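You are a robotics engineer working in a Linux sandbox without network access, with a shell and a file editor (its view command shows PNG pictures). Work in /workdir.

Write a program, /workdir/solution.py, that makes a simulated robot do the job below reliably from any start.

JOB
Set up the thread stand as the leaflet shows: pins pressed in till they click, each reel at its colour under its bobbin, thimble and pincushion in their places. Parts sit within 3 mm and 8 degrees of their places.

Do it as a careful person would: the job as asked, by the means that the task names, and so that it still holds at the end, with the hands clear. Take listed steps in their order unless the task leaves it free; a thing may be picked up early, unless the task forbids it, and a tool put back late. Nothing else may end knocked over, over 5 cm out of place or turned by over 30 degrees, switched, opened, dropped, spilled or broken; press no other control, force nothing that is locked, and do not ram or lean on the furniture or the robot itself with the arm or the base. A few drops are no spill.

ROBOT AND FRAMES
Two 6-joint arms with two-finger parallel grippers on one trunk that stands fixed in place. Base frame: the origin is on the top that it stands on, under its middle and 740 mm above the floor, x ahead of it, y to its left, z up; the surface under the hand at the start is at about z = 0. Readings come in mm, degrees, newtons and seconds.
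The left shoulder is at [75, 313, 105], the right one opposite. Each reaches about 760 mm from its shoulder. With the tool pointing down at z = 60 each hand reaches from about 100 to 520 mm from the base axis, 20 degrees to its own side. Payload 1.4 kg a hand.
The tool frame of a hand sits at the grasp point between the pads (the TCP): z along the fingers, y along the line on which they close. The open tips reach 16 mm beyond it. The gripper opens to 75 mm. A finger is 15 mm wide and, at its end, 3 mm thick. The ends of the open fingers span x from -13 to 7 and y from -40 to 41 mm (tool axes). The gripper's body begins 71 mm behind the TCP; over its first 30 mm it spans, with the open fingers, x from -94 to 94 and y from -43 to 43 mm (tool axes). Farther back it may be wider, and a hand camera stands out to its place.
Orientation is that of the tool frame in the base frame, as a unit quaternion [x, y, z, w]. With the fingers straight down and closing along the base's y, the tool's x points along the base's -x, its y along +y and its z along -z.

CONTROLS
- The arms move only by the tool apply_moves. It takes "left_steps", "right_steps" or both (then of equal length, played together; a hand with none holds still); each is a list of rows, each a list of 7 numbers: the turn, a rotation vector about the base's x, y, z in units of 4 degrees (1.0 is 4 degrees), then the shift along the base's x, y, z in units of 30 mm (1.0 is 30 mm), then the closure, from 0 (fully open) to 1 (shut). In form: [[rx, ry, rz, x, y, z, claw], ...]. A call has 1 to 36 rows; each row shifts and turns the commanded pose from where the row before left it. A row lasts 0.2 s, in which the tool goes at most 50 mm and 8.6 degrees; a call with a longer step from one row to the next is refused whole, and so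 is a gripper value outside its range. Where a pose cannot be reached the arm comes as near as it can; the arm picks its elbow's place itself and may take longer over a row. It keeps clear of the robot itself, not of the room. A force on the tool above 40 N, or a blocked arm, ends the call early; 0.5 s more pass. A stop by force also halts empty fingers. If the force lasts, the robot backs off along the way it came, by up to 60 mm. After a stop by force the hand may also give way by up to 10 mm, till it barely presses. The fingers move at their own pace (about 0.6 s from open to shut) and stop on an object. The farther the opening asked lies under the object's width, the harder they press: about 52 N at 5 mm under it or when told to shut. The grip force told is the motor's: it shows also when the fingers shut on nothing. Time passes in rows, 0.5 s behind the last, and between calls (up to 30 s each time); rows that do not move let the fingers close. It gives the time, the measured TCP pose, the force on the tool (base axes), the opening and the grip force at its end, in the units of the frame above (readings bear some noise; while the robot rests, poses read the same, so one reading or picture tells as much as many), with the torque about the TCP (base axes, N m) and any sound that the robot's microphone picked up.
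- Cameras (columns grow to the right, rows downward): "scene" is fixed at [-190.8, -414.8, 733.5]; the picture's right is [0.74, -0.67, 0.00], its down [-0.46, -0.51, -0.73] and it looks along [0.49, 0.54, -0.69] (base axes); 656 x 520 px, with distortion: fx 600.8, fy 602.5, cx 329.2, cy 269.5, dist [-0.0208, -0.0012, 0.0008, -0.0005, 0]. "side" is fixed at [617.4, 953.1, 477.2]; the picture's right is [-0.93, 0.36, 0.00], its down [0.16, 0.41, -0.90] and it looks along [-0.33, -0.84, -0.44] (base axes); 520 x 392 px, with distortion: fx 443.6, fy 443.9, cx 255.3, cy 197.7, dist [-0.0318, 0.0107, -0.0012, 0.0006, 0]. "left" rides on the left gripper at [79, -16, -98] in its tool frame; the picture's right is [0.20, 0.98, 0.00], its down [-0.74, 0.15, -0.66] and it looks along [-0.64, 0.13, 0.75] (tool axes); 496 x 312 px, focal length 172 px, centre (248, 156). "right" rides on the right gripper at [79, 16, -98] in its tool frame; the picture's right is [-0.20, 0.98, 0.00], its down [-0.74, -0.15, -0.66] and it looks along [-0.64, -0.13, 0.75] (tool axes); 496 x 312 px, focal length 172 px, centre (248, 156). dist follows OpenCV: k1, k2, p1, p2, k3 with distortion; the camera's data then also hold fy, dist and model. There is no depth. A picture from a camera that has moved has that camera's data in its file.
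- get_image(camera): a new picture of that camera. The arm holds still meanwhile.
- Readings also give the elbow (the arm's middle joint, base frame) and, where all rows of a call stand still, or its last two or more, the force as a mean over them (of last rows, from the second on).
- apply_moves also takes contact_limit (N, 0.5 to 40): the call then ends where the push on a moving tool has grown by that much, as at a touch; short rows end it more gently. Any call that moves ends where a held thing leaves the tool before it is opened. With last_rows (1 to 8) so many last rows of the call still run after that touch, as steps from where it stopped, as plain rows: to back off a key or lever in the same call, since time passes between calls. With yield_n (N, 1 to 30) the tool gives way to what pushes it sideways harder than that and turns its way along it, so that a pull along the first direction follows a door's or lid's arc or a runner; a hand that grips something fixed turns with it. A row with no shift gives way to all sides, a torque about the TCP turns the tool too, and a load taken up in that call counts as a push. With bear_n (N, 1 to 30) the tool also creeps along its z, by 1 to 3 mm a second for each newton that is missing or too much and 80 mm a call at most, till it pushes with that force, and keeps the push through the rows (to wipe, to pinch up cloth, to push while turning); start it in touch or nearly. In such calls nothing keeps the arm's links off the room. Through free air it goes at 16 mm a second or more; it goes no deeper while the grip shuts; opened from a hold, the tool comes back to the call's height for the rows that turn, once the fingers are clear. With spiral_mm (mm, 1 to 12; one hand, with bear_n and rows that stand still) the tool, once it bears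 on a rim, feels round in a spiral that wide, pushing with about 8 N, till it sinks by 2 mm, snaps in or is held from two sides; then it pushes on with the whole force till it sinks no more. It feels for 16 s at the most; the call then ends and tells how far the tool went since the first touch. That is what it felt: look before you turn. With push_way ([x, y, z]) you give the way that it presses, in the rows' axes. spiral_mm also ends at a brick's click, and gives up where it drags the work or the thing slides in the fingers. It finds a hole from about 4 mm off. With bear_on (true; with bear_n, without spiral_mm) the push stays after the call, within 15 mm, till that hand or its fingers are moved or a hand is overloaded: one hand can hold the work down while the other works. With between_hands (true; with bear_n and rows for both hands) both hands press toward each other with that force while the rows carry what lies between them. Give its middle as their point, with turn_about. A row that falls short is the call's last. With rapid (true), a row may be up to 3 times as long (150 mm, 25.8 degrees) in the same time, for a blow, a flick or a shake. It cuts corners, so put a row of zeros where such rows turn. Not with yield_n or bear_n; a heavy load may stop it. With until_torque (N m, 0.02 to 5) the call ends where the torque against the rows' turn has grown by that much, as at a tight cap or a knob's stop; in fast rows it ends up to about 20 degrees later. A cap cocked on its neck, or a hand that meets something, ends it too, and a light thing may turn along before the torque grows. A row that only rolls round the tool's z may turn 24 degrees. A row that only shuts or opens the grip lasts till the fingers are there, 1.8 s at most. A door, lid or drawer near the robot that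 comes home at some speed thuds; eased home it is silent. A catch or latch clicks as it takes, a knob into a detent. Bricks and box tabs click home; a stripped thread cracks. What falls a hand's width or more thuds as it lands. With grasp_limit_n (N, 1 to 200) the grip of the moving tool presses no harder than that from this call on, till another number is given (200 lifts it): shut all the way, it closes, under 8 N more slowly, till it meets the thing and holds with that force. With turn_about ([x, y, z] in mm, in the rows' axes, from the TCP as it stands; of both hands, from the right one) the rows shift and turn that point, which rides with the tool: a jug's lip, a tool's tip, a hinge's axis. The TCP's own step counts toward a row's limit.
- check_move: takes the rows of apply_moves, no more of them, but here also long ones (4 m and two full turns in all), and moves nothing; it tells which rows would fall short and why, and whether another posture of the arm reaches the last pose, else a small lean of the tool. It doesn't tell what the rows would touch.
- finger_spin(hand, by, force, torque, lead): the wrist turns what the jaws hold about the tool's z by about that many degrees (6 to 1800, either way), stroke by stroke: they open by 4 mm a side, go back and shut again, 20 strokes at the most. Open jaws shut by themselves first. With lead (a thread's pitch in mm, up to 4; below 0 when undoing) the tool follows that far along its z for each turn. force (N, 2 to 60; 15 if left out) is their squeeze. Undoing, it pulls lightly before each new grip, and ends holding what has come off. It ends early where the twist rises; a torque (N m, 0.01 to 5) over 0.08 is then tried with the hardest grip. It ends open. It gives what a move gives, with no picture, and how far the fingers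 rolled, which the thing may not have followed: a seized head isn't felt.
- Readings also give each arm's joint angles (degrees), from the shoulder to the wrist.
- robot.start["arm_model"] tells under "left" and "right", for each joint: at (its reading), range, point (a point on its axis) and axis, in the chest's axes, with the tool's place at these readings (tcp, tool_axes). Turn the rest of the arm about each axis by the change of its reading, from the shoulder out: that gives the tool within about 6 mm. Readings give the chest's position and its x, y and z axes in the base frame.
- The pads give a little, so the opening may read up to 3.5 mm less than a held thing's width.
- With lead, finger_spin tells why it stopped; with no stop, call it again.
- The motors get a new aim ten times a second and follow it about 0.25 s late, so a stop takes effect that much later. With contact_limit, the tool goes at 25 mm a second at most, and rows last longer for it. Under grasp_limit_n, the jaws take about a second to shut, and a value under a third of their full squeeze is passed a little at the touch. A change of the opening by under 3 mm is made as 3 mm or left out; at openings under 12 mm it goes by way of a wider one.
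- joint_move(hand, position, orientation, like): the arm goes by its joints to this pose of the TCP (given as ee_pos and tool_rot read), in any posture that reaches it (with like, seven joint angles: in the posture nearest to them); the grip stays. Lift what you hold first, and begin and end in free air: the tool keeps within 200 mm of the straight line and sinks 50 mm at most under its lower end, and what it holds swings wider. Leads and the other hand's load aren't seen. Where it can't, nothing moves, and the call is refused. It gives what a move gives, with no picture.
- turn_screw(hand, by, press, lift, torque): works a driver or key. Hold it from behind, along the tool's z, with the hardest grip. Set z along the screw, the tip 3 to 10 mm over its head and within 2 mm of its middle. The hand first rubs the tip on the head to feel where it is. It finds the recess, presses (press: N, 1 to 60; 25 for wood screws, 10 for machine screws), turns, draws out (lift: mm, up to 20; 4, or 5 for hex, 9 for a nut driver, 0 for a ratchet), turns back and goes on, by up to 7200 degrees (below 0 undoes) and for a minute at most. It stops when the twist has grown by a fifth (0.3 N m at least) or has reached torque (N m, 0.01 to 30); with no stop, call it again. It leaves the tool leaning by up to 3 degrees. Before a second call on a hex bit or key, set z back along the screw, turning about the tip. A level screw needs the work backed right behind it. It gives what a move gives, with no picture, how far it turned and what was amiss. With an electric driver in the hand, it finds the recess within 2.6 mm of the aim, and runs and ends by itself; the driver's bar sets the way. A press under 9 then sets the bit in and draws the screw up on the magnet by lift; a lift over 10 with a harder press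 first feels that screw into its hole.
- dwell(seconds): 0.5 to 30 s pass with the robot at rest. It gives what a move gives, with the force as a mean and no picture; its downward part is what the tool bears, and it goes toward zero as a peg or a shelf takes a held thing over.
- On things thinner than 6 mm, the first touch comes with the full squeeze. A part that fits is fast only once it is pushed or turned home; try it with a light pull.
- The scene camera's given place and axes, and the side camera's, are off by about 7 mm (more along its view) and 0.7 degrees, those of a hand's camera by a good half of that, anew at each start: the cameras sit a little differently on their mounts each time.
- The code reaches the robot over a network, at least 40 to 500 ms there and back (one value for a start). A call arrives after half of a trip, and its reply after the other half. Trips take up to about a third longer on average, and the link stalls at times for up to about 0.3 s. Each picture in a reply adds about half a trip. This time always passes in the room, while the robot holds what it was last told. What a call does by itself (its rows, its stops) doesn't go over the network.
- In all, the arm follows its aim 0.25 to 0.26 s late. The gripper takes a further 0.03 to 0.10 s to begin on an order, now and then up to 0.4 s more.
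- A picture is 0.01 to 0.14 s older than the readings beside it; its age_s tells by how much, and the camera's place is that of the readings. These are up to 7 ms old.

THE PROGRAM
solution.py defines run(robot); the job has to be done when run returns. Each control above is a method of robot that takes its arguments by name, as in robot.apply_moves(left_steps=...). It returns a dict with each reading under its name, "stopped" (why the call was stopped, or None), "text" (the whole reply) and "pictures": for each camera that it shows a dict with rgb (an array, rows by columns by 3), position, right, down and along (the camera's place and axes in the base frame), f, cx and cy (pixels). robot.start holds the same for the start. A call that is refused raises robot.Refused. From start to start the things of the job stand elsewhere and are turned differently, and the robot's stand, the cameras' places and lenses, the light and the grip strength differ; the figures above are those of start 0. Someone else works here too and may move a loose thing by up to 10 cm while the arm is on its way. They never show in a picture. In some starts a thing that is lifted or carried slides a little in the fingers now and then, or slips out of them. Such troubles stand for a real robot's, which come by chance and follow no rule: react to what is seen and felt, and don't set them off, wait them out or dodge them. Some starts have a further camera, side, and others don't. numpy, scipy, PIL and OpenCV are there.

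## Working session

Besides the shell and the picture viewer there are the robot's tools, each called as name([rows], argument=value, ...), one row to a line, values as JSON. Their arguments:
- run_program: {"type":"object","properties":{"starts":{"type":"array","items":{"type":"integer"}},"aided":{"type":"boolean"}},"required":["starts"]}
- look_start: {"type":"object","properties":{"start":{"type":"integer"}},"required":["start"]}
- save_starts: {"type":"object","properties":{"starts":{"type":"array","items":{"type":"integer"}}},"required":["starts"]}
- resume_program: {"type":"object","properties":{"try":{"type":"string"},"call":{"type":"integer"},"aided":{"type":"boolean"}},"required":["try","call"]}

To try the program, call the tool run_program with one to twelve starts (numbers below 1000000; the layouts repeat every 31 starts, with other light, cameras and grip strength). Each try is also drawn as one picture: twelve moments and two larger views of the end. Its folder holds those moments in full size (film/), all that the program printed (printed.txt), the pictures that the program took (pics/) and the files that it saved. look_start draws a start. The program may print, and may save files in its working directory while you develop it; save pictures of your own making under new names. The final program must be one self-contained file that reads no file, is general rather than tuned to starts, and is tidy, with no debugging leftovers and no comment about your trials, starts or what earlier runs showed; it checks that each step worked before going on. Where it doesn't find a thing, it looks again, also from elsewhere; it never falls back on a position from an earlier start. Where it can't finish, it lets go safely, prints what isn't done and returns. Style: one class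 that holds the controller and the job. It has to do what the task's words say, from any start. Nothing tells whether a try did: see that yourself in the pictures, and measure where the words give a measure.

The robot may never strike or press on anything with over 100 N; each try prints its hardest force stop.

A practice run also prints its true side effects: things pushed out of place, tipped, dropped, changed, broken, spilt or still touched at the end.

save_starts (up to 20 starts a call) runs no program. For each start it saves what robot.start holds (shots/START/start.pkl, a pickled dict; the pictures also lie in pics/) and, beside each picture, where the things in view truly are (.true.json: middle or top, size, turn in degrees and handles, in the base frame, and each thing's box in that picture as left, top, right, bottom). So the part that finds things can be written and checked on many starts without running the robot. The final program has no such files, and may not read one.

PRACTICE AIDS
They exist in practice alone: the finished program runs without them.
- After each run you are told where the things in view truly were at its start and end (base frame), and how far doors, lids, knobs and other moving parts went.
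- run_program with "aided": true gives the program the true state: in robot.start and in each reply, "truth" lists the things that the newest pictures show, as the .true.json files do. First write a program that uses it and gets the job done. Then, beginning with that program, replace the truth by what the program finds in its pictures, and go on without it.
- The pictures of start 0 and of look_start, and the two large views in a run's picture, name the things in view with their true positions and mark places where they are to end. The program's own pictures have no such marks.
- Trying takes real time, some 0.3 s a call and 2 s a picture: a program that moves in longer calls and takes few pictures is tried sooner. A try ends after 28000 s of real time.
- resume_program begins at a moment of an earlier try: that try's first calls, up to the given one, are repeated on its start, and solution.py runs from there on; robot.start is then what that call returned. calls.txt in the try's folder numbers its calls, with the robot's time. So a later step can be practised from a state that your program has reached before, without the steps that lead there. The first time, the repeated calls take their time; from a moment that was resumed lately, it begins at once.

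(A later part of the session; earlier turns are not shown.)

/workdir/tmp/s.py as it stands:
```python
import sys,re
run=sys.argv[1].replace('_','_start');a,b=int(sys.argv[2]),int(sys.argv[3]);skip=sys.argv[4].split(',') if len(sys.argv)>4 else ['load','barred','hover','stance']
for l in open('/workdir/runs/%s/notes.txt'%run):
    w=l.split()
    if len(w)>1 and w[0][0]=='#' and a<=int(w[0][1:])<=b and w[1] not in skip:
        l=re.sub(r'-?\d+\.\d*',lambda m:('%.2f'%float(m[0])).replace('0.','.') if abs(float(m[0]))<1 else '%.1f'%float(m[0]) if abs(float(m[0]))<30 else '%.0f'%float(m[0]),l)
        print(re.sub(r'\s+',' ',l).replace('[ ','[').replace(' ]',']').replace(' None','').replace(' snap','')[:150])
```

```bash
cd /workdir && wc -l src/*.py && cat src/5_job.py
```

```text
   342 src/0_head.py
   219 src/1_filter.py
   321 src/2_room.py
   581 src/3_vision.py
   173 src/4_motion.py
   457 src/5_job.py
   174 src/6_work.py
    47 src/dev.py
  2314 total

    # ---------------------------------------------------------------- finding everything

    def park(self, hand, work=(0, 0)):
        """Rests an arm clear of a place of work. The other arm goes first if it is in the way."""
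        goal, other = self.parking(hand, work), other_than(hand)
        if np.abs(self.true_joints(hand) - goal).max() > 6 * DEG:
            path = self.clearance(hand, goal[None], FULL_GAP)[0] > 4 and self.path_to(hand, goal)
            if path:
                self.drive(hand, path)
            else:
                self.note("other first", other)
                self.travel(other, self.parking(other))
                self.travel(hand, goal)

    def fixed_views(self):
        return [self.view_of(name, self.robot.get_image(camera=name)["pictures"][name]) for name in self.cameras]

    def withdraw(self, hand):
        """Raises an arm from where it starts, while nothing is known of the table, and folds it."""
        self.get_in_step(hand)
        self.look(hand)
        start = self.true_joints(hand)
        self.drive(hand, np.linspace(start, start - [0, 22 * DEG, 0, 0, 0, 0], 9)[1:])
        self.travel(hand, FOLDED)

    def survey(self, first_views):
        """Finds the furniture with the fixed cameras, then looks around with both hands."""
        views = first_views + self.fixed_views()
        for hand, side in SIDES.items():
            self.travel(hand, FOLDED - [20 * side * DEG, 0, 0, 0, 0, 0])
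        views += self.fixed_views()
        self.find_furniture(views, [self.stand, self.leaflet, self.holder])
        fixed, views = views, views + self.look_around()
        if sum(dot.sightings > 0 for dot in self.dots) < 4:
            self.find_furniture(views, [self.stand])
            views = fixed + self.look_around()
        self.find_furniture([view for view in views if view.name in self.cameras], [self.leaflet])
        self.find_furniture(views, [self.holder])
        for view in fixed:
            self.see(view)

    def look_around(self, sought=None):
        """Looks over the table with both hands and the fixed cameras, or until a sought thing is seen."""
        views = []
        for hand in SIDES:
            self.park(hand)
        for hand in SIDES:
            views += [self.look(name) for name in self.cameras if sought]
            for lookout in LOOKOUTS:
                if any(sought in view.seen for view in views):
                    return views
                views += self.look_from(hand, *lookout)
            self.park(hand)
        return views + [self.look(name) for name in self.cameras]

    def look_for(self, thing):
        """Looks from several sides where a thing should be. Tells whether it is to be seen there."""
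        return any(thing in view.seen for view in self.views_of(self.middle_of(thing)))

    def views_of(self, place):
        """Takes pictures of a place from several sides, one whenever it is asked for."""
        for hand in sorted(SIDES, key=lambda name: length(place - shoulder(name))):
            x, y, _ = (place - shoulder(hand)) * [1, SIDES[hand], 0]
            out = np.hypot(x, y)
            for yaw in (0, 70, -70) if out < 650 else ():
                yield from self.look_from(hand, np.arctan2(y, x) / DEG, np.clip(out - 20, 200, 380), yaw,
                                          np.clip(out / 10 - 20, 8, 25))

    def look_from(self, hand, bearing, out, yaw, tilt):
        """Looks from high over the table, if the hand can get there."""
        arm, bearing, yaw = self.arms[hand], bearing * SIDES[hand] * DEG, yaw * SIDES[hand] * DEG
        self.park(other_than(hand))
        if not arm.load:
            arm.opening = FULL_GAP
        for height in (185, 170, 155):
            place = shoulder(hand) + [out * np.cos(bearing), out * np.sin(bearing), height]
            joints = self.posture(hand, place, attitude(bearing + yaw, tilt * DEG))
            if self.leeway(hand, joints) > 2 * DEG:
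                if self.clearance(hand, joints[None], max(arm.gap, arm.opening), load=arm.load) > 18:
                    if not self.attempt(self.travel, hand, joints):
                        return [self.look(hand)]
                break
        return []

    def find_again(self, frame):
        """Finds the stand or the holder after it has been moved."""
        self.loosen(frame, 40, 10 * DEG)
        self.find_furniture(self.look_around(), [frame])
        for thing in self.things:
            if thing.frame is frame:
                thing.misses = 0
        for name in self.cameras:
            self.look(name)

    # ---------------------------------------------------------------- taking

    def see_load(self, view, thing):
        """Measures how the held thing sits in the fingers, also after it has slid in them.

        A pin looks alike all along its length, so how far it has slid is left to the touch.
        """
        (place, tool), grip = view.tool, thing.grip
        foot, axis, slack = place + tool @ grip.foot, tool @ grip.axis, np.diag(grip.slack) @ np.kron(np.eye(2), tool.T)
        clear = self.clear_of(view, thing, foot, axis, *self.solids())
        best = self.fit(view, thing, foot, axis, clear, slack, place) or Record(support=0)
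        if best.support < 0.6 and thing.kind != "pin":
            fits = [self.fit(view, thing, foot - slide * UP, axis, clear, 2 * slack, place) 
                    for slide in span(-6, max(18, thing.height - 12), 3)]
            slid = max(filter(None, fits), key=lambda fit: fit.support, default=best)
            if slid.support > max(best.support + 0.2, 0.55):
                self.note("slid", thing.foot, thing.axis, (slid.foot - place) @ tool, slid.axis @ tool, best.support, slid.support)
                best, grip.foot, grip.axis = slid, (slid.foot - place) @ tool, slid.axis @ tool
        self.note("load", best.support and best.amounts, best.support)
        grip.support = best.support
        if best.support > 0.45:
            thing.foot, thing.axis = (best.foot - place) @ tool, best.axis @ tool

    def above(self, plan, rise):
        """The place of the TCP at some height on its way down to a thing."""
        return self.pose_of(plan.thing)[0] - plan.tool @ plan.hold + rise * plan.way

    def approach(self, plan, slack):
        """Brings the open hand over a thing, if the robot lets it go on from there with some slack to all sides."""
        hand, thing = plan.hand, plan.thing
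        foot, axis = self.pose_of(thing)
        places = [self.above(plan, share * self.lift(thing, axis)) for share in (1, 0.7, 0.45, 0.2)]
        places += [self.above(plan, 0) + slack * np.r_[aside, -0.4] for aside in ((1, 0), (0, 1), (-1, 0), (0, -1))]
        postures = self.posture(hand, np.array(places), plan.tool)
        work = np.r_[foot[:2], self.floor_under(thing, foot, axis)]
        if not self.clearance(hand, postures[:4], plan.gap, work, None, [thing]).min() > 1:
            return False
        shut = self.posture(hand, self.above(plan, 0)[None], plan.tool)
        if plan.gap and not self.clearance(hand, shut, GRIPS[thing.kind][0], work, None, [thing]) > -1:
            self.note("in between", thing.name)
            return False
        self.park(other_than(hand), foot)
        if abs(self.arms[hand].opening - plan.gap) > 3:
            self.set_gap(hand, plan.gap)
        path = self.path_to(hand, postures[0], postures[1:])
        if path:
            thing.tried.append((hand, plan.tool, foot))
            self.drive(hand, path)
        return bool(path)

    def descend(self, plan):
        """Lowers the hand to the thing under it. Tells if it did, which it does not if the plan no longer fits."""
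        thing, hand, tool = plan.thing, plan.hand, plan.tool
        planned, sightings = self.pose_of(thing), thing.sightings
        self.look(hand, thing)
        foot, axis = self.pose_of(thing)
        if not thing.misses and (length(foot - planned[0]) > 6 or length(axis - planned[1]) > 8 * DEG):
            thing.tried.pop()
            return False
        require(thing.misses < 2, "it is not where it was seen")
        high = min(self.lift(thing, axis) - 6, thing.height + 6 - GRIPS[thing.kind][1] * axis[2])
        for rise in (high, 0 if plan.gap else 6):
            for _ in range(3):
                with contextlib.suppress(RuntimeError):
                    self.glide(hand, self.above(plan, rise), tool)
                    self.trim(hand, plan.hold, self.above(plan, rise), tool, 1.2)
                require(not self.bumped, f"the {hand} arm was stopped")
                self.look(hand, thing if rise == high else None)
                off = length(self.above(plan, rise) - self.tool_pose(hand)[0])
                self.note("take", rise, thing.misses, self.above(plan, rise) - self.tool_pose(hand)[0])
                faint = thing.sightings > sightings and thing.kind in ("pin", "thimble")
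                require(rise < high or not thing.misses or faint, "it is not where it was seen")
                require(length(self.pose_of(thing)[0] - foot) < 6, "it has been moved")
                if off < (3.5 if rise else 1.6):
                    break
            require(off < 6, "the fingers do not get to it")
        return True

    def drag(self, plan):
        """Rests the shut fingers on the thing under them and slides it to where it has more room.

        The robot allows few stances in such a place, so one that it has allowed is kept for three tries.
        """
        thing, hand, foot = plan.thing, plan.hand, self.pose_of(plan.thing)[0]
        for place in self.above(plan, 0) - span(3, 6, 1.5)[:, None] * UP:
            self.glide(hand, place, plan.tool, 2, True)
            if self.tool_pose(hand)[0][2] > place[2] + 2:
                break
        steps = turn(2, YAWS)[:, None, :, 0] * span(0, 55, 5)[:, None]
        joints = np.nan_to_num(self.posture(hand, place + steps, plan.tool))
        room = prism_distance((foot + steps)[..., None, :], self.solids([thing])[1], flat=True).min(-1)
        clear = np.array([self.clearance(hand, path, 0, foot, None, [thing]) for path in joints])
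        score = np.minimum(room, 50).mean(1) + 2 * np.minimum(clear, 8).mean(1)
        best = np.argmax(np.where(self.leeway(hand, joints).min(1) > 0, score, -np.inf))
        self.note("drag", steps[best, -1], room[best].round(), clear[best].round())
        self.leave_loose(thing, foot + steps[best, -1] / 2, UP, 15)
        self.drive(hand, joints[best], True, 2.5)
        thing.drags += 1
        if thing.drags % 3:
            thing.tried.pop()
        self.note("pulled", self.tool_pose(hand)[0] + plan.tool @ plan.hold - foot, self.reply[f"{hand}_ft_force"])
        self.glide(hand, self.tool_pose(hand)[0] + 35 * backing(plan.tool, 0.45), plan.tool, touching=True)
        self.look(hand, thing)
        self.note("dragged", foot, self.pose_of(thing)[0], thing.misses)

    def take(self, plan):
        """Picks up the thing between the fingers. What turns out to be something else is put back."""
        thing, hand, arm = plan.thing, plan.hand, self.arms[plan.hand]
        if thing.kind == "pin" and not standing(thing.axis):
            self.glide(hand, self.above(plan, 0) - 4 * UP, plan.tool, 2, True)
        if abs(plan.tool[2, 1]) > 0.1:
            self.set_gap(hand, 0, 4)
        self.set_gap(hand, 0)
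        self.note("shut", arm.gap)
        if not 0.75 * GRIPS[thing.kind][0] - 1.2 < arm.gap < GRIPS[thing.kind][0] + 1.5:
            thing.fallen, thing.misses = True, 2
            require(False, "the fingers missed it")
        (foot, axis), (place, tool) = self.pose_of(thing), self.tool_pose(hand)
        thing.hand, thing.done, thing.misses, arm.load = hand, False, 0, thing
        centred = tool * [1, 0, 1]
        thing.foot, thing.axis = self.foot_first(thing, (foot - place) @ centred, unit(axis @ centred))
        thing.grip = Record(foot=thing.foot, axis=thing.axis, up=tool[2], tries=0,
                            slack=GRIP_SLACK * (1 if standing(axis) and abs(tool[2, 1]) < 0.1 else 2))
        self.glide(hand, place + self.lift(thing, axis) * plan.way, tool, 4)
        self.look(hand)
        if thing.grip.support < 0.15 and thing.kind != "pin":
            self.glide(hand, place, tool, 3, True)
            self.leave_loose(thing, foot, axis, 5)
            self.let_go(thing, 20)
            thing.fallen, thing.misses = True, 2
            require(False, "something else was in the fingers")
        thing.tried.pop()

    # ---------------------------------------------------------------- placing

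    def offset(self, thing, seat):
        """Where a thing's foot is, counted from its seat."""
        return self.pose_of(thing)[0] - self.in_frame(seat.frame, seat.point)

    def stance_at(self, thing, seat):
        """The best tool axes with which the held thing goes onto a seat, or None."""
        up = thing.axis if seat.upright else thing.grip.up
        cost, tools = self.seatings(thing.hand, thing, thing.foot[None], up[None], seat)
        self.note("stance", cost.min(), tools[0, cost.argmin()][:, 0], tools[0, cost.argmin()][:, 2])
        return tools[0, cost.argmin()] if np.isfinite(cost).any() else None

    def carry(self, thing, seat, tool):
        """Takes the held thing to over a seat. For a pin, a stance from which the robot allows the push comes first."""
        hand, foot = thing.hand, self.in_frame(seat.frame, seat.point)
        thing.tried.append((hand, tool, foot))
        self.park(other_than(hand), foot)
        over, down = self.posture(hand, foot + np.outer([seat.rise, 0], UP) - tool @ thing.foot, tool)
        pushed = thing.kind == "pin" and seat.entry and len(thing.tried) < 4
        self.travel(hand, over, down + lead_for(down[None], 22) if pushed else ())

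    def check_stand(self, thing):
        """Looks at the stand past a held thing. If it is not seen where it was, finds it anew and breaks off."""
        former = self.in_frame(self.stand, HOLES)
        for doubt in (0, 15):
            self.loosen(self.stand, doubt, 0.5 * doubt * DEG)
            if sum(mark.frame is self.stand for mark in self.look(thing.hand).seen) > 1:
                return
        self.recover(thing.hand)
        self.find_again(self.stand)
        require(length(self.in_frame(self.stand, HOLES) - former).max() < 12, "the stand has been moved")
        thing.grip.tries += 1
        raise RuntimeError("the camera does not see past it")

    def move_foot(self, thing, seat, offset, tool, touching=False):
        """Brings the held thing's foot to an offset from its seat."""
        tool = uprighting(tool @ thing.axis) @ tool if seat.upright else tool
        place = self.in_frame(seat.frame, seat.point) + offset - tool @ thing.foot
        self.glide(thing.hand, place, tool, 2.5 if length(offset - self.offset(thing, seat)) < 20 else 5, touching)
        if not touching:
            self.trim(thing.hand, thing.foot, place, tool, 0.35 * seat.play + 0.2)
        return self.offset(thing, seat)

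    def press_home(self, thing, seat):
        """Presses a pin harder and harder while it is in its hole. Tells whether it has clicked."""
        hand, start, self.heard = thing.hand, self.offset(thing, seat), ""
        for force, highest in ((10, 9.5), (16, 6), (22, 4), (28, 0)):
            self.drive(hand, [self.true_joints(hand)] * 6, True, force * np.array([0.4, 0.6, 0.8, 1, 1, 1]))
            reached = self.offset(thing, seat)
            self.note("press", force, reached, self.reply[f"{hand}_ft_force"], self.heard)
            slid = reached[2] < -9 or length((reached - start)[:2]) > 9
            if "snap" in self.heard or slid or reached[2] > highest:
                break
        self.drive(hand, [self.true_joints(hand)] * 4, True, force * np.array([0.5, 0.2, 0, 0]))
        if "snap" in self.heard:
            return True
        thing.grip.tries += slid
        require(not slid, "it has slid in the fingers")
        require(reached[2] > 4, "it does not click")
        return False

    def enter(self, thing, seat, tool):
        """Dabs for the seat's opening, each time where it is likeliest to be, and pushes the thing home."""
        hand, spots = thing.hand, grid(span(-6, 6, 0.4), span(-6, 6, 0.4), [0])
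        sight = unit(tool @ (thing.foot - camera_mount(hand)[0])) * [1, 1, 0]
        errors = length(spots - 0.45 * np.outer(spots @ sight, sight))
        chance = np.exp(-0.5 * (errors / 0.9) ** 2) + 0.03 * np.exp(-0.5 * (errors / 2.7) ** 2)

        def finds(places):
            return 0.92 / (1 + (length(places[..., None, :2] - spots[:, :2]) / seat.play) ** 6)

        for _ in range(10):
            aim = spots[np.argmax(finds(spots) @ chance)]
            for _ in range(3):
                self.move_foot(thing, seat, aim + (seat.entry + 4) * UP, tool)
                self.check_stand(thing)
                off = self.offset(thing, seat)
                self.note("hover", aim, off, self.pose_of(thing)[1] / DEG, 0)
                require(thing.kind == "pin" or length((off - aim)[:2]) < 7, "something is in its way")
                if length((off - aim)[:2]) < 0.5 * seat.play + 0.3 or off[2] > seat.entry + 6:
                    break
            touch = self.move_foot(thing, seat, aim + (seat.entry - 6.5) * UP, tool, True)
            self.note("dab", touch, self.reply[f"{hand}_ft_force"])
            if touch[2] > seat.entry + 2.5:
                thing.grip.foot = thing.grip.foot - thing.grip.axis * (touch[2] - seat.entry)
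                thing.foot = thing.foot - thing.axis * (touch[2] - seat.entry)
            elif thing.kind == "pin":
                if self.press_home(thing, seat):
                    return
            elif touch[2] < seat.entry - 3:
                middle = np.average(spots, 0, chance * finds(touch))
                down = self.move_foot(thing, seat, middle + (0.7 if thing.kind in ALIKE else -0.5) * UP, tool, True)
                self.note("down", down, self.reply[f"{hand}_ft_force"])
                require(length(down[:2]) < 6, "it went down beside its seat")
                if down[2] < max(4, seat.entry - 9):
                    return
            chance *= 1 - finds(touch) * (touch[2] <= seat.entry + 2.5)
            self.move_foot(thing, seat, self.offset(thing, seat) * [1, 1, 0] + (seat.entry + 5) * UP, tool, True)
        require(False, "it does not go in")

    def centre(self, thing, seat):
        """Shifts a held thing that is on its pin to the middle of its seat. The pin gives way in its hole."""
        for _ in range(3):
            self.look(thing.hand)
            off, (place, tool) = self.offset(thing, seat), self.tool_pose(thing.hand)
            self.note("centre", off)
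            if not 1.2 < length(off[:2]) < 6:
                break
            self.trim(thing.hand, thing.foot, place - off + max(off[2], 0.7) * UP, tool, 0.7)

    def put(self, thing, seat, tool):
        """Seats the held thing on the stand and lets go of it."""
        self.loosen(self.stand, 0.3, 0.1 * DEG)
        self.carry(thing, seat, tool)
        self.check_stand(thing)
        thing.grip.tries += 1
        self.enter(thing, seat, tool)
        if thing.kind in ALIKE:
            self.centre(thing, seat)
        self.note("seated", self.offset(thing, seat), self.tool_pose(thing.hand)[1][:, 0], self.state[self.stand.slot][2] / DEG)
        if thing.kind == "pin":
            self.leave_seated(thing, seat)
            self.let_go(thing, seat.rise)
        else:
            self.suppose(seat)
            self.let_go(thing, seat.rise)
            self.confirm([seat])

    @staticmethod
    def leave_seated(thing, seat):
        thing.frame, thing.foot, thing.axis, thing.tried, seat.thing = seat.frame, seat.point, UP, [], thing
        thing.done, thing.fallen = True, False

    def suppose(self, seat):
        """Notes that a thing should be on its seat, but has yet to be seen there."""
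        self.leave_loose(seat.choices[0], self.in_frame(seat.frame, seat.point), UP, 5)

    def confirm(self, seats):
        """Counts loose things as seated once they are seen on their seats.

        One that is twice seen beside its seat has to be taken anew, and one that is not to be seen is lost.
        """
        for seat in seats:
            thing, beside = seat.choices[0], False
            for _ in itertools.chain([None], self.views_of(self.middle_of(thing))):
                self.note("confirm", thing.name, self.offset(thing, seat), self.spread_of(thing.own, self.spread))
                if self.spread_of(thing.own, self.spread) > 3:
                    continue
                if self.on_seat(thing, seat):
                    self.leave_seated(thing, seat)
                    break
                if beside:
                    thing.fallen = True
                    break
                self.suppose(seat)
                beside = True
            else:
                self.lose(thing)

    def on_seat(self, thing, seat):
        return standing(thing.axis) and length(self.offset(thing, seat)) < 6

    def lose(self, thing):
        """Notes that a thing has fallen from where it was."""
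        self.leave_loose(thing, self.pose_of(thing)[0] * [1, 1, 0], UP, 40)
        thing.hand, thing.own.known, thing.fallen = None, False, True

    def spot_at(self, thing, spot, upright):
        """A place on the table for the held thing, as a seat."""
        height = 0 if upright else -self.floor_under(thing, np.zeros(3), uprighting(thing.grip.up) @ thing.axis)
        place, axes = self.frame_pose(self.stand)
        return Record(frame=self.stand, point=(spot * [1, 1, 0] + height * UP - place) @ axes, entry=0, rise=40,
                      upright=upright)

    def set_aside(self, thing, goal):
        """Sets the held thing down on a clear spot, upright if it can, from where it can go on to its goal."""
        options, thing.detours = [], thing.detours + 1
        for upright in (True, False)[thing.kind == "pin":]:
            for spot in self.free_spots(thing.hand, self.in_frame(goal.frame, goal.point)):
                seat = self.spot_at(thing, spot, upright)
                tool = self.stance_at(thing, seat)
                if tool is not None:
                    onward = self.plans(thing, self.in_frame(seat.frame, seat.point), tool @ thing.axis, goal)
                    options.append((onward[0].cost if onward else np.inf, seat, tool))
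                    if options[-1][0] < 12:
                        break
            if options:
                break
        require(options, "there is no room to set it down")
        _, seat, tool = min(options, key=lambda option: option[0])
        self.carry(thing, seat, tool)
        self.look(thing.hand)
        self.set_down(thing, seat, tool)

    def set_down(self, thing, seat=None, tool=None):
        """Lowers the held thing until it rests, on a seat or else right under the hand, and lets go of it.

        One that did not go onto the stand may not have been held as was thought, so it has to be found anew.
        """
        if not seat:
            seat, tool = self.spot_at(thing, self.pose_of(thing)[0], False), self.tool_pose(thing.hand)[1]
        for height in span(self.offset(thing, seat)[2] - 8, -3, 7):
            if self.move_foot(thing, seat, height * UP, tool, True)[2] > height + 4:
                break
        foot, axis = self.pose_of(thing)
        axis = UP if axis[2] > 0.9 else inclined(axis, PIN_SLOPE * (thing.kind == "pin"))
        self.leave_loose(thing, foot - self.floor_under(thing, foot, axis) * UP, axis, 3)
        thing.fallen |= thing.kind == "pin"
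        self.let_go(thing, seat.rise)
        if thing.grip.tries and thing.kind != "pin":
            thing.fallen, thing.misses = True, 2

    def leave_loose(self, thing, foot, axis, spread):
        """Notes that a thing rests somewhere by itself."""
        middle = foot + axis * thing.height / 2
        self.set_frame(thing.own, [middle[0], middle[1], 0], [spread, spread, DEG])
        thing.frame, thing.axis, thing.done, thing.misses = thing.own, axis, False, 0
        thing.foot = foot - middle * [1, 1, 0]

    def let_go(self, thing, rise):
        """Opens the fingers, raises them clear and looks at the thing."""
        hand, arm = thing.hand, self.arms[thing.hand]
        thing.hand, arm.load, thing.misses = None, None, 0
        self.set_gap(hand, arm.gap + 13)
        place, tool = self.tool_pose(hand)
        self.glide(hand, place + rise * UP, tool, 6)
        self.look(hand, thing)
        self.note("placed", thing.name, thing.misses)
```

```bash
cd /workdir && python tmp/s.py 049_312 660 1083 2>&1 | cut -c1-220 | head -150
```

```text
#661 take 0 0 [-1.1 -.07 -.17] 
#662 shut 40 
#677 placed the pincushion 0 
#680 plan the pincushion 6.3 left [.14 .11 -.98] [.00 .00 1.0] 57 [354 224 .00] [.00 .00 1.0] 
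#683 take 29.0 0 [-1.2 -.08 -.64] 
#685 take 0 0 [.24 -.31 .42] 
#686 shut 39 
#690 TROUBLE RuntimeError('it left the fingers') stopped in row 15 (left hand): the held thing left the tool; the commanded pose is now the measured o
#760 ways 0 0 0 0 
#760 track the pincushion [273 172 21.9] 0 0 [267 174 20.1] [-.99 .13 .00] 
#760 confirm the pincushion [.00 .00 .00] 5.0 
#764 confirm the pincushion [.01 -.01 .00] 5.0 
#767 confirm the pincushion [.01 -.02 .00] 5.0 
#771 confirm the pincushion [.00 -.01 .00] 5.0 
#777 confirm the pincushion [-.04 .04 .00] 5.0 
#780 confirm the pincushion [-.04 .05 .00] 5.0 
#784 confirm the pincushion [.04 .03 .00] 5.0 
#800 ways 0 0 0 0 
#800 track the pincushion [226 758 22.2] 1 0 [217 760 18.8] [-.99 .12 .00] 
#800 ways 0 0 0 0 
#800 track the pincushion [266 719 35] 0 0 [253 713 34] [.38 .92 .00] 
#856 ways 0 0 0 0 
#856 track the pincushion [-3.5 -33 77] 1 0 [-38 -38 124] [-.81 .58 .00] 
#856 ways 0 0 0 0 
#856 track the pincushion [264 180 20.4] 0 0 [264 171 19.9] [-.85 -.53 -.00] 
#856 confirm the pincushion [.00 .00 .00] 5.0 
#860 confirm the pincushion [.00 -.01 .00] 5.0 
#863 confirm the pincushion [.00 -.02 .00] 5.0 
#867 confirm the pincushion [-.00 -.02 .00] 5.0 
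#873 confirm the pincushion [-.03 .02 .00] 5.0 
#876 confirm the pincushion [-.03 .02 .00] 5.0 
#880 confirm the pincushion [-.02 .01 .00] 5.0 
#895 ways 0 0 0 0 
#895 track the pincushion [223 798 20.8] 0 0 [237 794 18.7] [.74 .67 .00] 
#951 ways 0 0 0 0 
#951 track the pincushion [262 161 14.6] 0 0 [269 175 20.3] [-.56 .83 -.00] 
#951 confirm the pincushion [.00 .00 .00] 5.0 
#955 confirm the pincushion [-.00 -.01 .00] 5.0 
#958 confirm the pincushion [.00 -.01 .00] 5.0 
#962 confirm the pincushion [-.00 -.01 .00] 5.0 
#968 confirm the pincushion [-.03 .01 .00] 5.0 
#971 confirm the pincushion [-.03 .02 .00] 5.0 
#975 confirm the pincushion [-.02 .01 .00] 5.0 
#991 ways 0 0 0 0 
#991 track the pincushion [265 170 18.5] 0 0 [269 173 18.2] [.93 -.37 -.00] 
#1047 ways 0 0 0 0 
#1047 track the pincushion [238 753 20.4] 1 0 [234 753 18.3] [.93 .36 .00] 
#1047 ways 0 0 0 0 
#1047 track the pincushion [260 179 14.4] 0 0 [271 177 21.9] [-.97 -.25 -.00] 
#1047 confirm the pincushion [.00 .00 .00] 5.0 
#1051 confirm the pincushion [.00 .00 .00] 5.0 
#1054 confirm the pincushion [.00 -.00 .00] 5.0 
#1057 confirm the pincushion [.00 -.00 .00] 5.0 
#1063 confirm the pincushion [-.00 .01 .00] 5.0 
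#1066 confirm the pincushion [-.01 .01 .00] 5.0 
#1070 confirm the pincushion [.00 -.00 .00] 5.0 
#1070 TROUBLE RuntimeError('it is not to be seen') 
#1070 TROUBLE RuntimeError('it is not to be seen') 
#1070 TROUBLE RuntimeError('it is not to be seen') 
#1070 TROUBLE RuntimeError('it is not to be seen') 
#1070 TROUBLE RuntimeError('it is not to be seen') 
#1070 TROUBLE RuntimeError('it is not to be seen') 
#1070 TROUBLE RuntimeError('it is not to be seen') 
#1070 TROUBLE RuntimeError('it is not to be seen') 
#1070 TROUBLE RuntimeError('it is not to be seen') 
#1070 TROUBLE RuntimeError('it is not to be seen') 
#1070 confirm red bobbin [.00 .00 .00] 5.0 
#1077 confirm red bobbin [-.31 .53 .00] 1.2 
#1077 confirm yellow bobbin [.99 .71 .00] 1.3 
#1077 confirm green bobbin [-.67 -.47 .00] 1.4 
#1077 confirm blue bobbin [.60 -.36 .00] 1.0 
#1077 confirm purple bobbin [.52 .89 .00] 1.1 
#1077 confirm pink bobbin [.38 .84 .00] 1.3 
#1077 confirm the thimble [-1.6 -.88 .00] 1.7 
#1077 TROUBLE RuntimeError('it is not to be seen') 
#1077 TROUBLE RuntimeError('it is not to be seen') 
#1077 TROUBLE RuntimeError('it is not to be seen') 
#1077 TROUBLE RuntimeError('it is not to be seen') 
#1077 TROUBLE RuntimeError('it is not to be seen') 
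#1077 TROUBLE RuntimeError('it is not to be seen') 
#1077 TROUBLE RuntimeError('it is not to be seen') 
#1077 TROUBLE RuntimeError('it is not to be seen') 
#1077 TROUBLE RuntimeError('it is not to be seen') 
#1077 TROUBLE RuntimeError('it is not to be seen') 
#1077 TROUBLE RuntimeError('it is not to be seen') 
#1077 TROUBLE RuntimeError('it is not to be seen') 
#1077 TROUBLE RuntimeError('it is not to be seen') 
#1077 TROUBLE RuntimeError('it is not to be seen') 
#1077 TROUBLE RuntimeError('it is not to be seen') 
#1077 TROUBLE RuntimeError('it is not to be seen') 
#1077 confirm red bobbin [.00 .00 .00] 5.0 
#1080 confirm red bobbin [-.55 .80 .00] 1.1 
#1080 confirm yellow bobbin [.86 .82 .00] 1.2 
#1080 confirm green bobbin [-.74 -.59 .00] 1.3 
#1080 confirm blue bobbin [.56 -.26 .00] .95 
#1080 confirm purple bobbin [.55 .91 .00] .99 
#1080 confirm pink bobbin [.20 .95 .00] 1.2 
#1080 confirm the thimble [-1.1 -1.2 .00] 1.6 
#1083 real 1370 cpu 159 MB 289 
```

```bash
cd /workdir && cat src/6_work.py && cat src/3_vision.py | sed -n 230,581p
```

```text
    # ---------------------------------------------------------------- the job

    def seat_at(self, choices, surface, base=None):
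        """A place on the stand for one of some things. It may rest on what another seat holds."""
        kind = choices[0].kind
        height, entry, play = FITS[kind]
        return Record(choices=choices, base=base, thing=None, trouble="an earlier step is not done", frame=self.stand,
                      point=surface + height * UP, entry=entry, play=play, upright=True,
                      rise=max(entry + 16, SIZES[kind][1] + 9 - GRIPS[kind][1]))

    @staticmethod
    def filled(seat):
        return seat.thing is not None and seat.thing.done

    def attempt(self, step, *arguments):
        """Runs a step. If it breaks off, brings the hands into a safe state and gives the trouble."""
        try:
            return step(*arguments)
        except Exception as trouble:
            self.note("TROUBLE", repr(trouble)[:200], self.reply["stopped"], self.heard)
            self.loosen(self.stand, 2, 0.5 * DEG)
            for hand in SIDES:
                    self.recover(hand)
            return str(trouble)

    def recover(self, hand):
        """Takes stock of what a hand holds and raises it clear."""
        arm = self.arms[hand]
        self.get_in_step(hand)
        if arm.load and not self.has(hand, arm.load):
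            self.lose(arm.load)
            arm.load.tried, arm.load = [], None
            self.take_readings(self.robot.dwell(seconds=3))
        if not arm.load and arm.opening == 0:
            self.set_gap(hand, arm.gap + 16)
        place, tool = self.tool_pose(hand)
        options = []
        for way in (backing(tool, run) for run in ((0,) if arm.load else (0, 0.6, 1.5))):
            places = place + span(0, 90, 10)[:, None] * unit(way)
            joints = self.posture(hand, places, tool)
            count = max(np.cumprod(self.leeway(hand, joints) > 0).sum(), 1)
            clear = np.minimum(self.clearance(hand, joints[:count], arm.gap, load=arm.load), 14).round()
            best = clear.argmax()
            options.append((clear[best] + 3 * (clear[:best + 1].min() - clear[0]), places[best]))
        goal = max(options, key=lambda option: option[0])[1]
        if goal[2] > place[2]:
            self.glide(hand, goal, tool, touching=True)

    def find(self, thing):
        """Searches for a thing: first where it was, then all over the table, then for it lying anyhow.

        Where the hand has twice come for it and seen nothing from close by, something else has been taken for it.
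        """
        if not thing.fallen:
            foot = self.pose_of(thing)[0]
            if thing.frame is thing.own and sum(length(place - foot) < 25 for _, _, place in thing.tried) > 1:
                self.note("mirage", thing.name, foot)
                thing.own.known, thing.tried, thing.mirages = False, [], [*thing.mirages, foot]
            if not (thing.frame.known and self.look_for(thing)):
                self.look_around(thing)
            if thing.frame.known and not thing.misses:
                return
        known, thing.searches = thing.frame.known or thing.fallen, thing.searches + 1
        self.lose(thing)
        if not (known and self.look_closely(thing)) and self.track_down(thing, self.look_around()):
            self.look_closely(thing)
        thing.searches *= not thing.frame.known

    def look_closely(self, thing):
        views = [*itertools.islice(self.views_of(self.middle_of(thing)), 3), *map(self.look, self.cameras)]
        return self.track_down(thing, views)

    def fetch(self, choices, seat):
        """Picks up one of some things, a fallen one or else the handiest, by a hold that suits the seat."""
        if any(thing.frame is self.holder and thing.misses > 1 for thing in choices):
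            self.find_again(self.holder)
        for thing in choices:
            if (not thing.frame.known or thing.misses > 1) and thing.searches < 4:
                self.find(thing)
                if not thing.frame.known and thing.kind != "pin":
                    self.suppose(seat)
        choices = sorted((thing for thing in choices if thing.frame.known), key=lambda thing: not thing.fallen)
        require(choices, "it is not to be seen")
        if choices[0].kind != "pin" and self.on_seat(choices[0], seat):
            self.suppose(seat)
            self.confirm([seat])
            return
        plans = []
        for thing in choices:
            plans += self.plans(thing, *self.pose_of(thing), seat)
            if any(plan.cost < 1 or thing.fallen and len(thing.tried) < 3 for plan in plans):
                break
        cramped = min((plan.onward for plan in plans), default=0) + CRAMPED
        if not any(plan.cost < cramped for plan in plans):
            plans += self.extractions(choices[0], cramped)
        plan = self.first_allowed(plans)
        if not plan:
            self.look_for(choices[0])
            require(False, "no hand can take it")
        self.note("plan", plan.thing.name, plan.cost, plan.hand, plan.tool[:, 2], plan.way, plan.gap, *self.pose_of(plan.thing))
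        if self.descend(plan):
            (self.take if plan.gap else self.drag)(plan)

    def first_allowed(self, plans):
        """Approaches by the best plan that the robot allows, and gives it."""
        return next((plan for slack, count in ((5, 12), (1, 50)) for plan in self.varied(plans, count)
                     if self.approach(plan, slack)), None)

    def advance(self, seat):
        """Brings a thing to a seat, or a step nearer to it. A grip that has failed is made anew."""
        if not self.held():
            self.fetch([thing for thing in seat.choices if not thing.done], seat)
        for thing in self.held():
            tool = self.stance_at(thing, seat)
            if tool is None or thing.grip.tries > (thing.kind == "pin"):
                self.set_aside(thing, seat)
            else:
                self.put(thing, seat, tool)

    def held(self):
        return [arm.load for arm in self.arms.values() if arm.load]

    def fill(self, seat):
        """Works on a seat until it is filled or the tries are used up, and ends with empty hands."""
        for _ in range(8):
            if not self.filled(seat):
                seat.trouble = self.attempt(self.advance, seat) or "it did not get to its seat"
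        for _ in range(3):
            for thing in self.held():
                self.attempt(self.set_aside, thing, seat)
        for thing in self.held():
            self.attempt(self.set_down, thing)

    def assemble(self):
        """Fills the seats in the leaflet's order, checks them all, and mends what is amiss. Gives what is not done."""
        pins = [self.seat_at(self.pins, hole) for hole in HOLES]
        reels = [self.seat_at([reel], *rest) for reel, *rest in zip(self.reels, HOLES, pins)]
        bobbins = [self.seat_at([bobbin], *rest) for bobbin, *rest in zip(self.bobbins, HOLES, reels)]
        others = [self.seat_at([self.thimble], PEG), self.seat_at([self.cushion], RECESS)]
        seats = pins + reels + bobbins + others
        for _ in range(2):
            for seat in pins * 2 + reels * 2 + bobbins * 2 + others * 2:
                if not self.held() and (seat.base is None or self.filled(seat.base)):
                    self.fill(seat)
            seated = [seat for seat in bobbins + others if self.filled(seat)]
            for seat in seated:
                self.suppose(seat)
            if not self.attempt(self.confirm, seated) and all(map(self.filled, seats)):
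                break
        names = [f"the pin at {colour}" for colour in COLOURS] + [s.choices[0].name for s in reels + bobbins + others]
        return [f"{name}: {seat.trouble}" for name, seat in zip(names, seats) if not self.filled(seat)]

    def work(self):
        """Does the job, takes the hands clear, and prints what could not be done."""
        views = [self.view_of(name, self.robot.start["pictures"][name]) for name in self.cameras]
        for hand in SIDES:
            self.attempt(self.withdraw, hand)
        if all(self.attempt(self.survey, views) for _ in range(3)):
            undone = ["the whole job: the hands could not look over the table"]
        else:
            undone = self.assemble()
        for hand in SIDES:
            self.attempt(self.park, hand)
        for line in undone:
            print("Not done:", line)

    def note(self, *words):
        pass


def run(robot):
    ThreadStandJob(robot).work()
        if sound:
            fit.worth = match.quality * match.visible
        return match, fit if sound else None

    def sighting_of(self, view, thing, fit):
        play = 2.5 if thing.done and thing.kind != "pin" else 1.5 * (thing.kind == "mast")
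        sighting = self.sighting(view, thing.frame, thing.foot + thing.axis * thing.height / 2,
                                 fit.foot + fit.axis * thing.height / 2, fit.scatter + np.eye(3) * play ** 2,
                                 0.45 if thing.own else 0.25)
        sighting.thing, sighting.axis, sighting.worth = thing, fit.axis, fit.worth
        return sighting

    def reconcile(self, view, sightings, prior):
        """Corrects the filter from a prior. Where sightings disagree, the arm may be farther off than usual."""
        outcomes = []
        for unusual in (False, True)[:1 + (view.name in SIDES)]:
            self.state, self.spread = prior[0].copy(), prior[1].copy()
            if unusual:
                self.unsettle(view.name, 0.5, 4)
            kept = self.correct(view, sightings)
            outcomes.append((sum(sighting.worth for sighting in kept) - 0.5 * unusual, kept, self.state, self.spread))
            if len(kept) == len(sightings):
                break
        _, kept, self.state, self.spread = max(outcomes, key=lambda outcome: outcome[0])
        self.aim(view)
        return kept

    def see(self, view, sought=None):
        """Corrects the filter by the known things in a picture and looks for those that are missing."""
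        prior, sightings, tried, absent, kept = (self.state.copy(), self.spread.copy()), [], {}, {}, []
        self.aim(view)
        for _ in range(3):
            room, count = self.solids(), len(sightings)
            for k, thing in enumerate(self.things):
                if not thing.frame.known or thing.hand or any(s.thing is thing for s in sightings):
                    continue
                local, slope = self.predict(view, thing.frame, thing.foot + thing.axis * thing.height / 2)
                pixel = project(view, self.middle_of(thing))
                scale = view.focal[0] / max(local[2], 1)
                if not (np.abs(pixel - view.size / 2) < view.size / 2).all() or scale * thing.radius < 1.6:
                    continue
                lateral = np.c_[np.eye(2), -local[:2] / local[2]] @ slope
                doubt = 3 * np.sqrt(np.linalg.eigvalsh(lateral @ self.spread @ lateral.T)[-1]) + 2
                limits = {"hole": 14, "pin": 22, "mast": 12 * (view.name in SIDES and local[2] < 400)}
                if doubt > min(limits.get(thing.kind, 120), 0.6 * tried.get(k, np.inf)):
                    continue
                tried[k] = doubt
                match, fit = self.measure(view, thing, *self.pose_of(thing), min(doubt * scale + 1, 70), room)
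                absent[k] = (match.expected > 0.36 if thing is sought and standing(thing.axis)
                             else match.expected > 0.7 and match.quality < 0.3
                             and view.focal[0] * max(thing.radius, 6) > 4.5 * length(local))
                if fit:
                    sightings.append(self.sighting_of(view, thing, fit))
            if len(sightings) == count:
                break
            kept = self.reconcile(view, sightings, prior)
            if 0 < sum(s.frame is self.stand for s in kept) < 3 and self.spread_of(self.stand, prior[1]) > 12:
                kept = self.reconcile(view, [s for s in kept if s.frame is not self.stand], prior)
        view.seen = [sighting.thing for sighting in kept]
        for sighting, thing in zip(kept, view.seen):
            if not standing(thing.axis) and view.name in SIDES:
                thing.axis = inclined(sighting.axis, thing.axis[2]) @ self.frame_pose(thing.frame)[1]
                thing.foot = sighting.point - thing.axis * thing.height / 2
        for k in tried:
            thing = self.things[k]
            if thing in view.seen:
                thing.sightings, thing.misses = thing.sightings + (view.name in SIDES), 0
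                if thing.sightings and not thing.fallen:
                    self.widen(self.middle_of(thing), 200)
            elif absent[k] or any(s.thing is thing for s in sightings):
                thing.misses += 1
        self.discover(view)
        view.maps.clear()

    @staticmethod
    def label_of(thing):
        return thing.colour or {"pincushion": "red", "thimble": "steel", "pin": "brass"}[thing.kind]

    def discover(self, view):
        """Looks all over a picture for things that stand on the table, but whose place is unknown or in doubt."""
        wanted = [t for t in self.parts if t.frame is t.own and not (t.hand or t.fallen or t in view.seen)
                  and (t.misses or not t.frame.known or view.name in SIDES and not t.sightings)]
        if not wanted or not self.leaflet.known:
            return
        room, taken = self.solids(wanted), view.arms.copy()
        for solid in room[1]:
            paint(taken, project(view, prism_corners(solid)), margin=2)
        for mask in view.fingers.values():
            taken |= mask
        view.ground = self.class_map(view, "table") * (1 - taken)
        for thing in wanted:
            patches = (self.class_map(view, self.label_of(thing)) > 0).astype(np.uint8)
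            _, _, stats, centres = cv2.connectedComponentsWithStats(patches)
            fits = [self.identify(view, thing, centre, stat[4], room) for stat, centre in zip(stats[1:], centres[1:])
                    if stat[4] > 5 and not taken[int(centre[1]), int(centre[0])]]
            best = max(filter(None, fits), key=lambda fit: fit.score, default=None)
            if best and (thing.misses or not thing.frame.known or best.score > thing.score - 0.15):
                self.leave_loose(thing, best.rest, UP, 40)
                self.correct(view, [self.sighting_of(view, thing, best)])
                thing.sightings, thing.score = 0, best.score
                view.seen.append(thing)
                for _, _, pixels in self.outline(view, thing, *self.pose_of(thing)):
                    paint(taken, pixels, margin=2)

    def identify(self, view, thing, pixel, area, room):
        """The fit of a thing that stands on the table to a patch of its colour, or None."""
        def foot_of(candidate, middle):
            return at_height(view, middle, candidate.height / 2) * [1, 1, 0]
< truncated lines 283-298 >
...    for rival in self.parts:
            if rival is not thing and self.label_of(rival) == self.label_of(thing) != "brass":
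                if self.locate(view, rival, foot_of(rival, pixel), UP, scale * rival.height / 2,
                               1 - view.arms.astype(np.float32)).quality > match.quality:
                    return None
        fit.score, fit.axis = match.quality + fit.support, UP
        fit.rest = foot_of(thing, project(view, fit.foot + UP * thing.height / 2))
        return fit

    def unexplained(self, view, thing):
        """One where a thing's colour shows and no other thing should, minus one where it does not show, else zero."""
        known = view.arms.copy()
        for mask in view.fingers.values():
            known |= mask
        for owner, solid in zip(*self.solids(self.parts)):
            if owner is None or owner is self.leaflet:
                paint(known, project(view, prism_corners(solid)), margin=2)
        flanges = np.zeros_like(known)
        for other in self.parts + self.dots:
            if other is not thing and other.frame.known and not other.hand:
                for label, _, pixels in self.outline(view, other, *self.pose_of(other)):
                    paint(known, pixels, margin=2)
                    paint(flanges, pixels, int(label == "white" and thing.kind == "bobbin"))
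        shown = self.class_map(view, "glint" if thing.kind == "thimble" else self.label_of(thing))
        _, blobs, stats, _ = cv2.connectedComponentsWithStats((shown > 0).astype(np.uint8))
        shown = np.minimum(shown, stats[blobs, 4] < 250 * thing.radius + 1000)
        return cv2.dilate(np.where(known, np.maximum(shown, 0) * flanges, shown), np.ones((3, 3)))

    def track_down(self, thing, views):
        """Looks for a fallen thing, however it lies, where several views agree on its colour and shape."""
        def votes(points):
            sharpness = [view.focal[0] * thing.radius / length(points - view.place) for view in views]
            return np.array([sample(image, project(view, points)) * np.clip(pixels / 2 - 0.3, 0, 1)
                             for view, image, pixels in zip(views, maps, sharpness)])

        room, maps = self.solids([thing]), [self.unexplained(view, thing) for view in views]
        patches = [self.random.permutation(np.argwhere(image > 0))[:3000 // len(views), ::-1] for image in maps]
        points = np.concatenate([at_height(view, pixels, span(2, 110, 2)[:, None])
                                 for view, pixels in zip(views, patches) if len(pixels)] or [np.zeros((1, 1, 3))], 1)
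        cast = votes(points)
        scores = np.maximum(cast, 0.6 * cast).sum(0)
        points, scores, best = points[scores > 1.5], scores[scores > 1.5], Record(score=0)
        margins = [25 if owner is self.leaflet else -10 * (owner is self.stand) for owner in room[0]]
        scores[(prism_distance(points[:, None], room[1]) < margins).any(1)] = 0
        solid = [owner in self.parts and owner.kind != "pin" and not owner.misses for owner in room[0]]
        for _ in range(8):
            if not scores.any() or best.score > 4.5:
                break
            near = (length(points - points[scores.argmax()]) < 2 * thing.radius) & (scores > 0.75 * scores.max())
            seed = points[near].mean(0)
            scores[length(points - seed) < 2 * thing.radius + 10] = 0
            poses = []
            for leaning in (0, 1):
                middle, axis, shown = self.resting(thing, seed, votes, room[1], leaning)
                order = np.argsort(-shown / length(middle - np.array([view.place for view in views])))
                witnesses = [views[k] for k in order[:4] if shown[k] > 0]
                ways = [axis, -axis, UP] if leaning or thing.kind == "pin" else turn(2, YAWS[::4]) @ axis
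                pose = max((self.agreed(thing, middle, way, witnesses, room) for way in ways), key=lambda p: p.score)
                poses += [self.agreed(thing, pose.middle, way, witnesses, room) for way in (pose.axis, -pose.axis)]
            self.note("ways", *[p.score for p in poses])
            pose = max(poses, key=lambda pose: pose.score)
            self.note("track", thing.name, middle, len(witnesses), pose.score, pose.middle, pose.axis)
            if pose.score > best.score and not (prism_distance(pose.middle, room[1][solid]) < 0).any():
                best = pose
        if best.score > 2.3:
            self.leave_loose(thing, *self.settled(thing, best.middle, best.axis), 3)
        return best.score > 2.3

    def resting(self, thing, seed, votes, solids, leaning):
        """The middle and axis near a seed with which a thing rests on something and gets most votes, and these."""
        solids, axes = solids[prism_distance(seed, solids) < 90], unit(self.random.normal(size=(1500, 3)) * [1, 1, 0.6])
        heights, sides = np.linspace(-0.47, 0.47, 40) * thing.height, self.random.normal(size=(40, 3))
        axes[:150] = UP
        middles = seed + axes * self.random.choice(heights, (len(axes), 1))
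        for step in np.geomspace(4, 0.5, 14):
            middles = middles + step * self.random.normal(size=middles.shape)
            axes = axes + step / max(thing.height / 2, 20) * self.random.normal(size=axes.shape)
            axes = unit(axes * [1, 1, leaning])
            lines = middles[:, None] + axes[:, None] * heights[:, None]
            gaps = np.minimum(prism_distance(lines[:, ::3, None], solids).min(-1, initial=90), lines[:, ::3, 2])
            props = gaps.reshape(len(axes), 2, -1).min(-1)
            props = np.where(np.abs(axes[:, 2:]) > 0.98, props.min(1, keepdims=True), props - thing.radius)
            shown = votes(lines + (thing.radius - 2) * unit(np.cross(axes[:, None], sides))).mean(2)
            best = np.argsort(0.08 * np.maximum(np.abs(props) - 3, 0).sum(1) - shown.sum(0))[:30].repeat(12)
            middles, axes = middles[best], axes[best]
        return middles.mean(0), unit(np.sign(axes @ axes[0]) @ axes), shown[:, best].mean(1)

    def agreed(self, thing, middle, axis, views, room):
        """The pose near a given one that a thing's edges have in several views, and how well they match it."""
        trust, pull, planes, found = np.eye(3) / 400, middle / 400, 0.1 * (np.eye(3) - np.outer(axis, axis)), []
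        for view in views:
            reach = 7 * view.focal[0] / length(middle - view.place)
            match, fit = self.measure(view, thing, middle - axis * thing.height / 2, axis, reach, room)
            if fit:
                seen = fit.foot + fit.axis * thing.height / 2
                sight = unit(seen - view.place)
                weight = np.linalg.inv(fit.scatter + np.eye(3) + 9 * np.outer(sight, sight))
                normal = np.cross(sight, fit.axis)
                trust, pull, planes = trust + weight, pull + weight @ seen, planes + np.outer(normal, normal)
                collar = self.collar_shown(view, fit.foot, fit.axis) if thing.kind == "pin" else 0
                found.append((match.quality + fit.support + collar, seen, sight))
        middle, best = np.linalg.solve(trust, pull), np.linalg.eigh(planes)[1][:, 0]
        return Record(middle=middle, axis=best * np.sign(best @ axis),
                      score=sum(worth for worth, seen, sight in found if length(np.cross(sight, seen - middle)) < 5))

    @staticmethod
    def collar_shown(view, foot, axis):
        """How plainly the collar stands out on both sides of a pin, which tells its foot from its tip."""
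        sides = np.outer([-4.3, 4.3], unit(np.cross(axis, foot - view.place)))
        colours = sample(view.image, project(view, foot + span(6, 24, 1)[:, None] * axis + sides[:, None]))
        bumps = length(colours[:, 4:-4] - (colours[:, :-8] + colours[:, 8:]) / 2)
        return min(np.sqrt(bumps.prod(0).max()) / 40, 0.8) - 0.3

    def settled(self, thing, middle, axis):
        """The foot and axis of a thing. One that nearly stands or lies flat on something is taken to do so."""
        axis = -axis if thing.kind in ALIKE and axis[2] < 0 else axis
        if standing(axis):
            axis = UP
        elif abs(axis[2]) < 0.15:
            axis = inclined(axis, PIN_SLOPE * (thing.kind == "pin"))
        foot, solids = middle - axis * thing.height / 2, self.solids(self.pins + [thing])[1]
        gaps = np.r_[0, solids[prism_distance(middle, solids, flat=True) < 2, 7]] - self.floor_under(thing, foot, axis)
        gap = gaps[np.abs(gaps).argmin()]
        return foot + (-5 < gap < 12) * gap * UP, axis

    def search(self, views, pattern, low, high, yaws):
        """The pose (x, y, yaw) at which a pattern of (class, weight, points) matches the views best."""
        cell, origin = 3.0, np.array(low) - 330.0
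        xs, ys = (np.arange(a, b + 350, 5 * cell) + 2 * cell for a, b in zip(origin, high))
        shape = 5 * len(xs), 5 * len(ys)
        layers = [(np.zeros(shape, np.float32), np.array(points, float)[:, :2]) for _, _, points in pattern]
        for view in views:
            for (layer, _), (label, weight, points) in zip(layers, pattern):
                votes = self.class_map(view, label) * view.clear
                if label not in ("wood", "dark", "table"):
                    votes = cv2.dilate(np.maximum(votes, 0), np.ones((3, 3)))
                pixels = project(view, grid(xs, ys, [points[0][2]])).reshape(len(xs), len(ys), 2)
                layer += sample(votes, cv2.resize(pixels.astype(np.float32), shape[::-1])) * weight / len(points)
            view.maps.clear()

        def scores(places, yaw, blurred):
            total = 0
            for layer, (_, points) in zip(blurred, layers):
                index = np.round((places[:, None] + points @ turn(2, yaw)[:2, :2].T - origin) / cell).astype(int)
                total = total + layer[index[..., 0], index[..., 1]].sum(1)
            return total

        def best_of(places, angles, blurred):
            table = np.array([scores(places, yaw, blurred) for yaw in angles])
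            return sorted(((row.max(), *places[row.argmax()], yaw) for row, yaw in zip(table, angles)), reverse=True)

        rough = best_of(grid(span(low[0], high[0], 12), span(low[1], high[1], 12)), yaws,
                        [cv2.blur(layer, (5, 5)) for layer, _ in layers])
        sharp = [cv2.blur(layer, (2, 2)) for layer, _ in layers]
        _, *pose = max(best_of(grid(x + span(-12, 12, 2), y + span(-12, 12, 2)), yaw + span(-4, 4, 1) * DEG,
                               sharp)[0] for _, x, y, yaw in rough[:10])
        return np.array(pose)

    def find_furniture(self, views, frames):
        """Finds the leaflet, the stand or the pins' holder by their colours and shapes."""
        def patch(label, weight, aside, heights):
            return [(label, weight / len(heights),
                     grid([b * np.sin(LEAFLET_LEAN)], -span(*aside, 25), [round(b * np.cos(LEAFLET_LEAN))]))
                    for b in heights]

        def border(half_x, half_y, z):
            return np.r_[grid(span(-half_x, half_x, 25), [-half_y, half_y], [z]),
                         grid([-half_x, half_x], span(-half_y, half_y, 25), [z])]

        for frame in frames:
            owners, solids = self.solids()
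            for view in views:
                self.aim(view)
                hidden = view.arms.copy()
                for mask in view.fingers.values():
                    hidden |= mask
                for owner, solid in zip(owners, solids):
                    if owner is None or owner is self.stand and frame is not owner:
                        paint(hidden, project(view, prism_corners(solid)), margin=3)
                view.clear = 1 - hidden
            if frame is self.stand:
                pattern = [("wood", 1, border(129, 67, 4)), ("wood", 1, border(129, 67, 24)),
                           ("wood", 1, border(129, 30, 48) + [0, 37, 0]), ("wood", -0.7, border(165, 105, 24))]
                pattern += [(c, 0.25, [dot // 1]) for c, dot in zip(COLOURS, DOTS)]
                pose = self.search(views, pattern, (100, -420), (560, 420), np.arange(0, 360, 5) * DEG)
                self.set_frame(frame, pose, [20, 20, 4 * DEG])
            elif frame is self.holder:
                pins = [pin.foot for pin in self.pins if pin.frame is frame and not pin.hand]
                pattern = [("dark", 1, border(70, 40, 20)), ("dark", 1, border(70, 40, 4)),
                           ("dark", -1, border(100, 70, 20))]
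                pattern += [("brass", len(pins) / 9, np.array(pins) * [1, 1, 0] + UP * z) for z in (24, 48, 72) if pins]
                pose = self.search(views, pattern, (60, -650), (680, 450), np.arange(0, 360, 5) * DEG)
                spread = 4 if any(view.name in SIDES for view in views) else 20
                self.set_frame(frame, pose, [spread, spread, 2.5 * DEG])
            else:
                pattern = (patch("wood", 2, (62, 188), (34, 64, 95)) + patch("wood", 1, (-65, 15), (34, 64))
                           + patch("wood", 0.4, (-175, -135), (190,)) + patch("wood", -1, (-90, 200), (10, 125))
                           + patch("table", -1, (-195, 195), (10, 125, 285)))
                pose = self.search(views, pattern, (280, -480), (780, 480), np.arange(-80, 81, 4) * DEG)
                self.set_frame(frame, pose, [10, 10, 3 * DEG])
            self.widen(self.frame_pose(frame)[0], 200)

    def calibrate_camera(self, view):
        """Finds where a hand's camera sits on its mount from the tips of the open fingers."""
        arm, grey = self.arms[view.name], view.image.mean(-1)
        place, tool = view.tool
        sightings = []
        for side in (-1, 1):
            nominal = tip = np.array([7, side * (arm.gap / 2 + 1.45), 16.0])
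            for half in (16, 7, 7):
                z, y = np.mgrid[half:-half - 0.01:-0.25, -half:half + 0.01:0.25]
                patch = sample(grey, project(view, place + (tip + np.stack([0 * y, y, z], -1)) @ tool.T))
                ground, black = np.percentile(patch, [70, 2])
                cover = np.clip((ground - patch) / max(ground - black, 1), 0, 1)
                _, blobs = cv2.connectedComponents((cover > 0.5).astype(np.uint8))
                own = blobs == 1 + np.argmax(np.bincount(blobs[-1], minlength=2)[1:])
                own = cv2.dilate(own.astype(np.uint8), np.ones((9, 9), np.uint8))
                width = np.clip((cover - 0.15) / 0.7, 0, 1) * own
                row = np.argmax(width.sum(1) > 4.8)
                if row == 0 or ground < 100:
                    return
                end = np.interp(4.8, width.sum(1)[row - 1:row + 1], z[row - 1:row + 1, 0])
                tip = tip + [0, np.average(y, weights=width * (z > end - 3)), end]
            if np.std(patch[own == 0]) > 14:
                return
            seen = place + tool @ tip
            sightings.append(self.sighting(view, None, nominal, seen, np.outer(*[seen - view.place] * 2), 0.4))
        arm.tips_seen += len(self.correct(view, sightings)) == 2
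```

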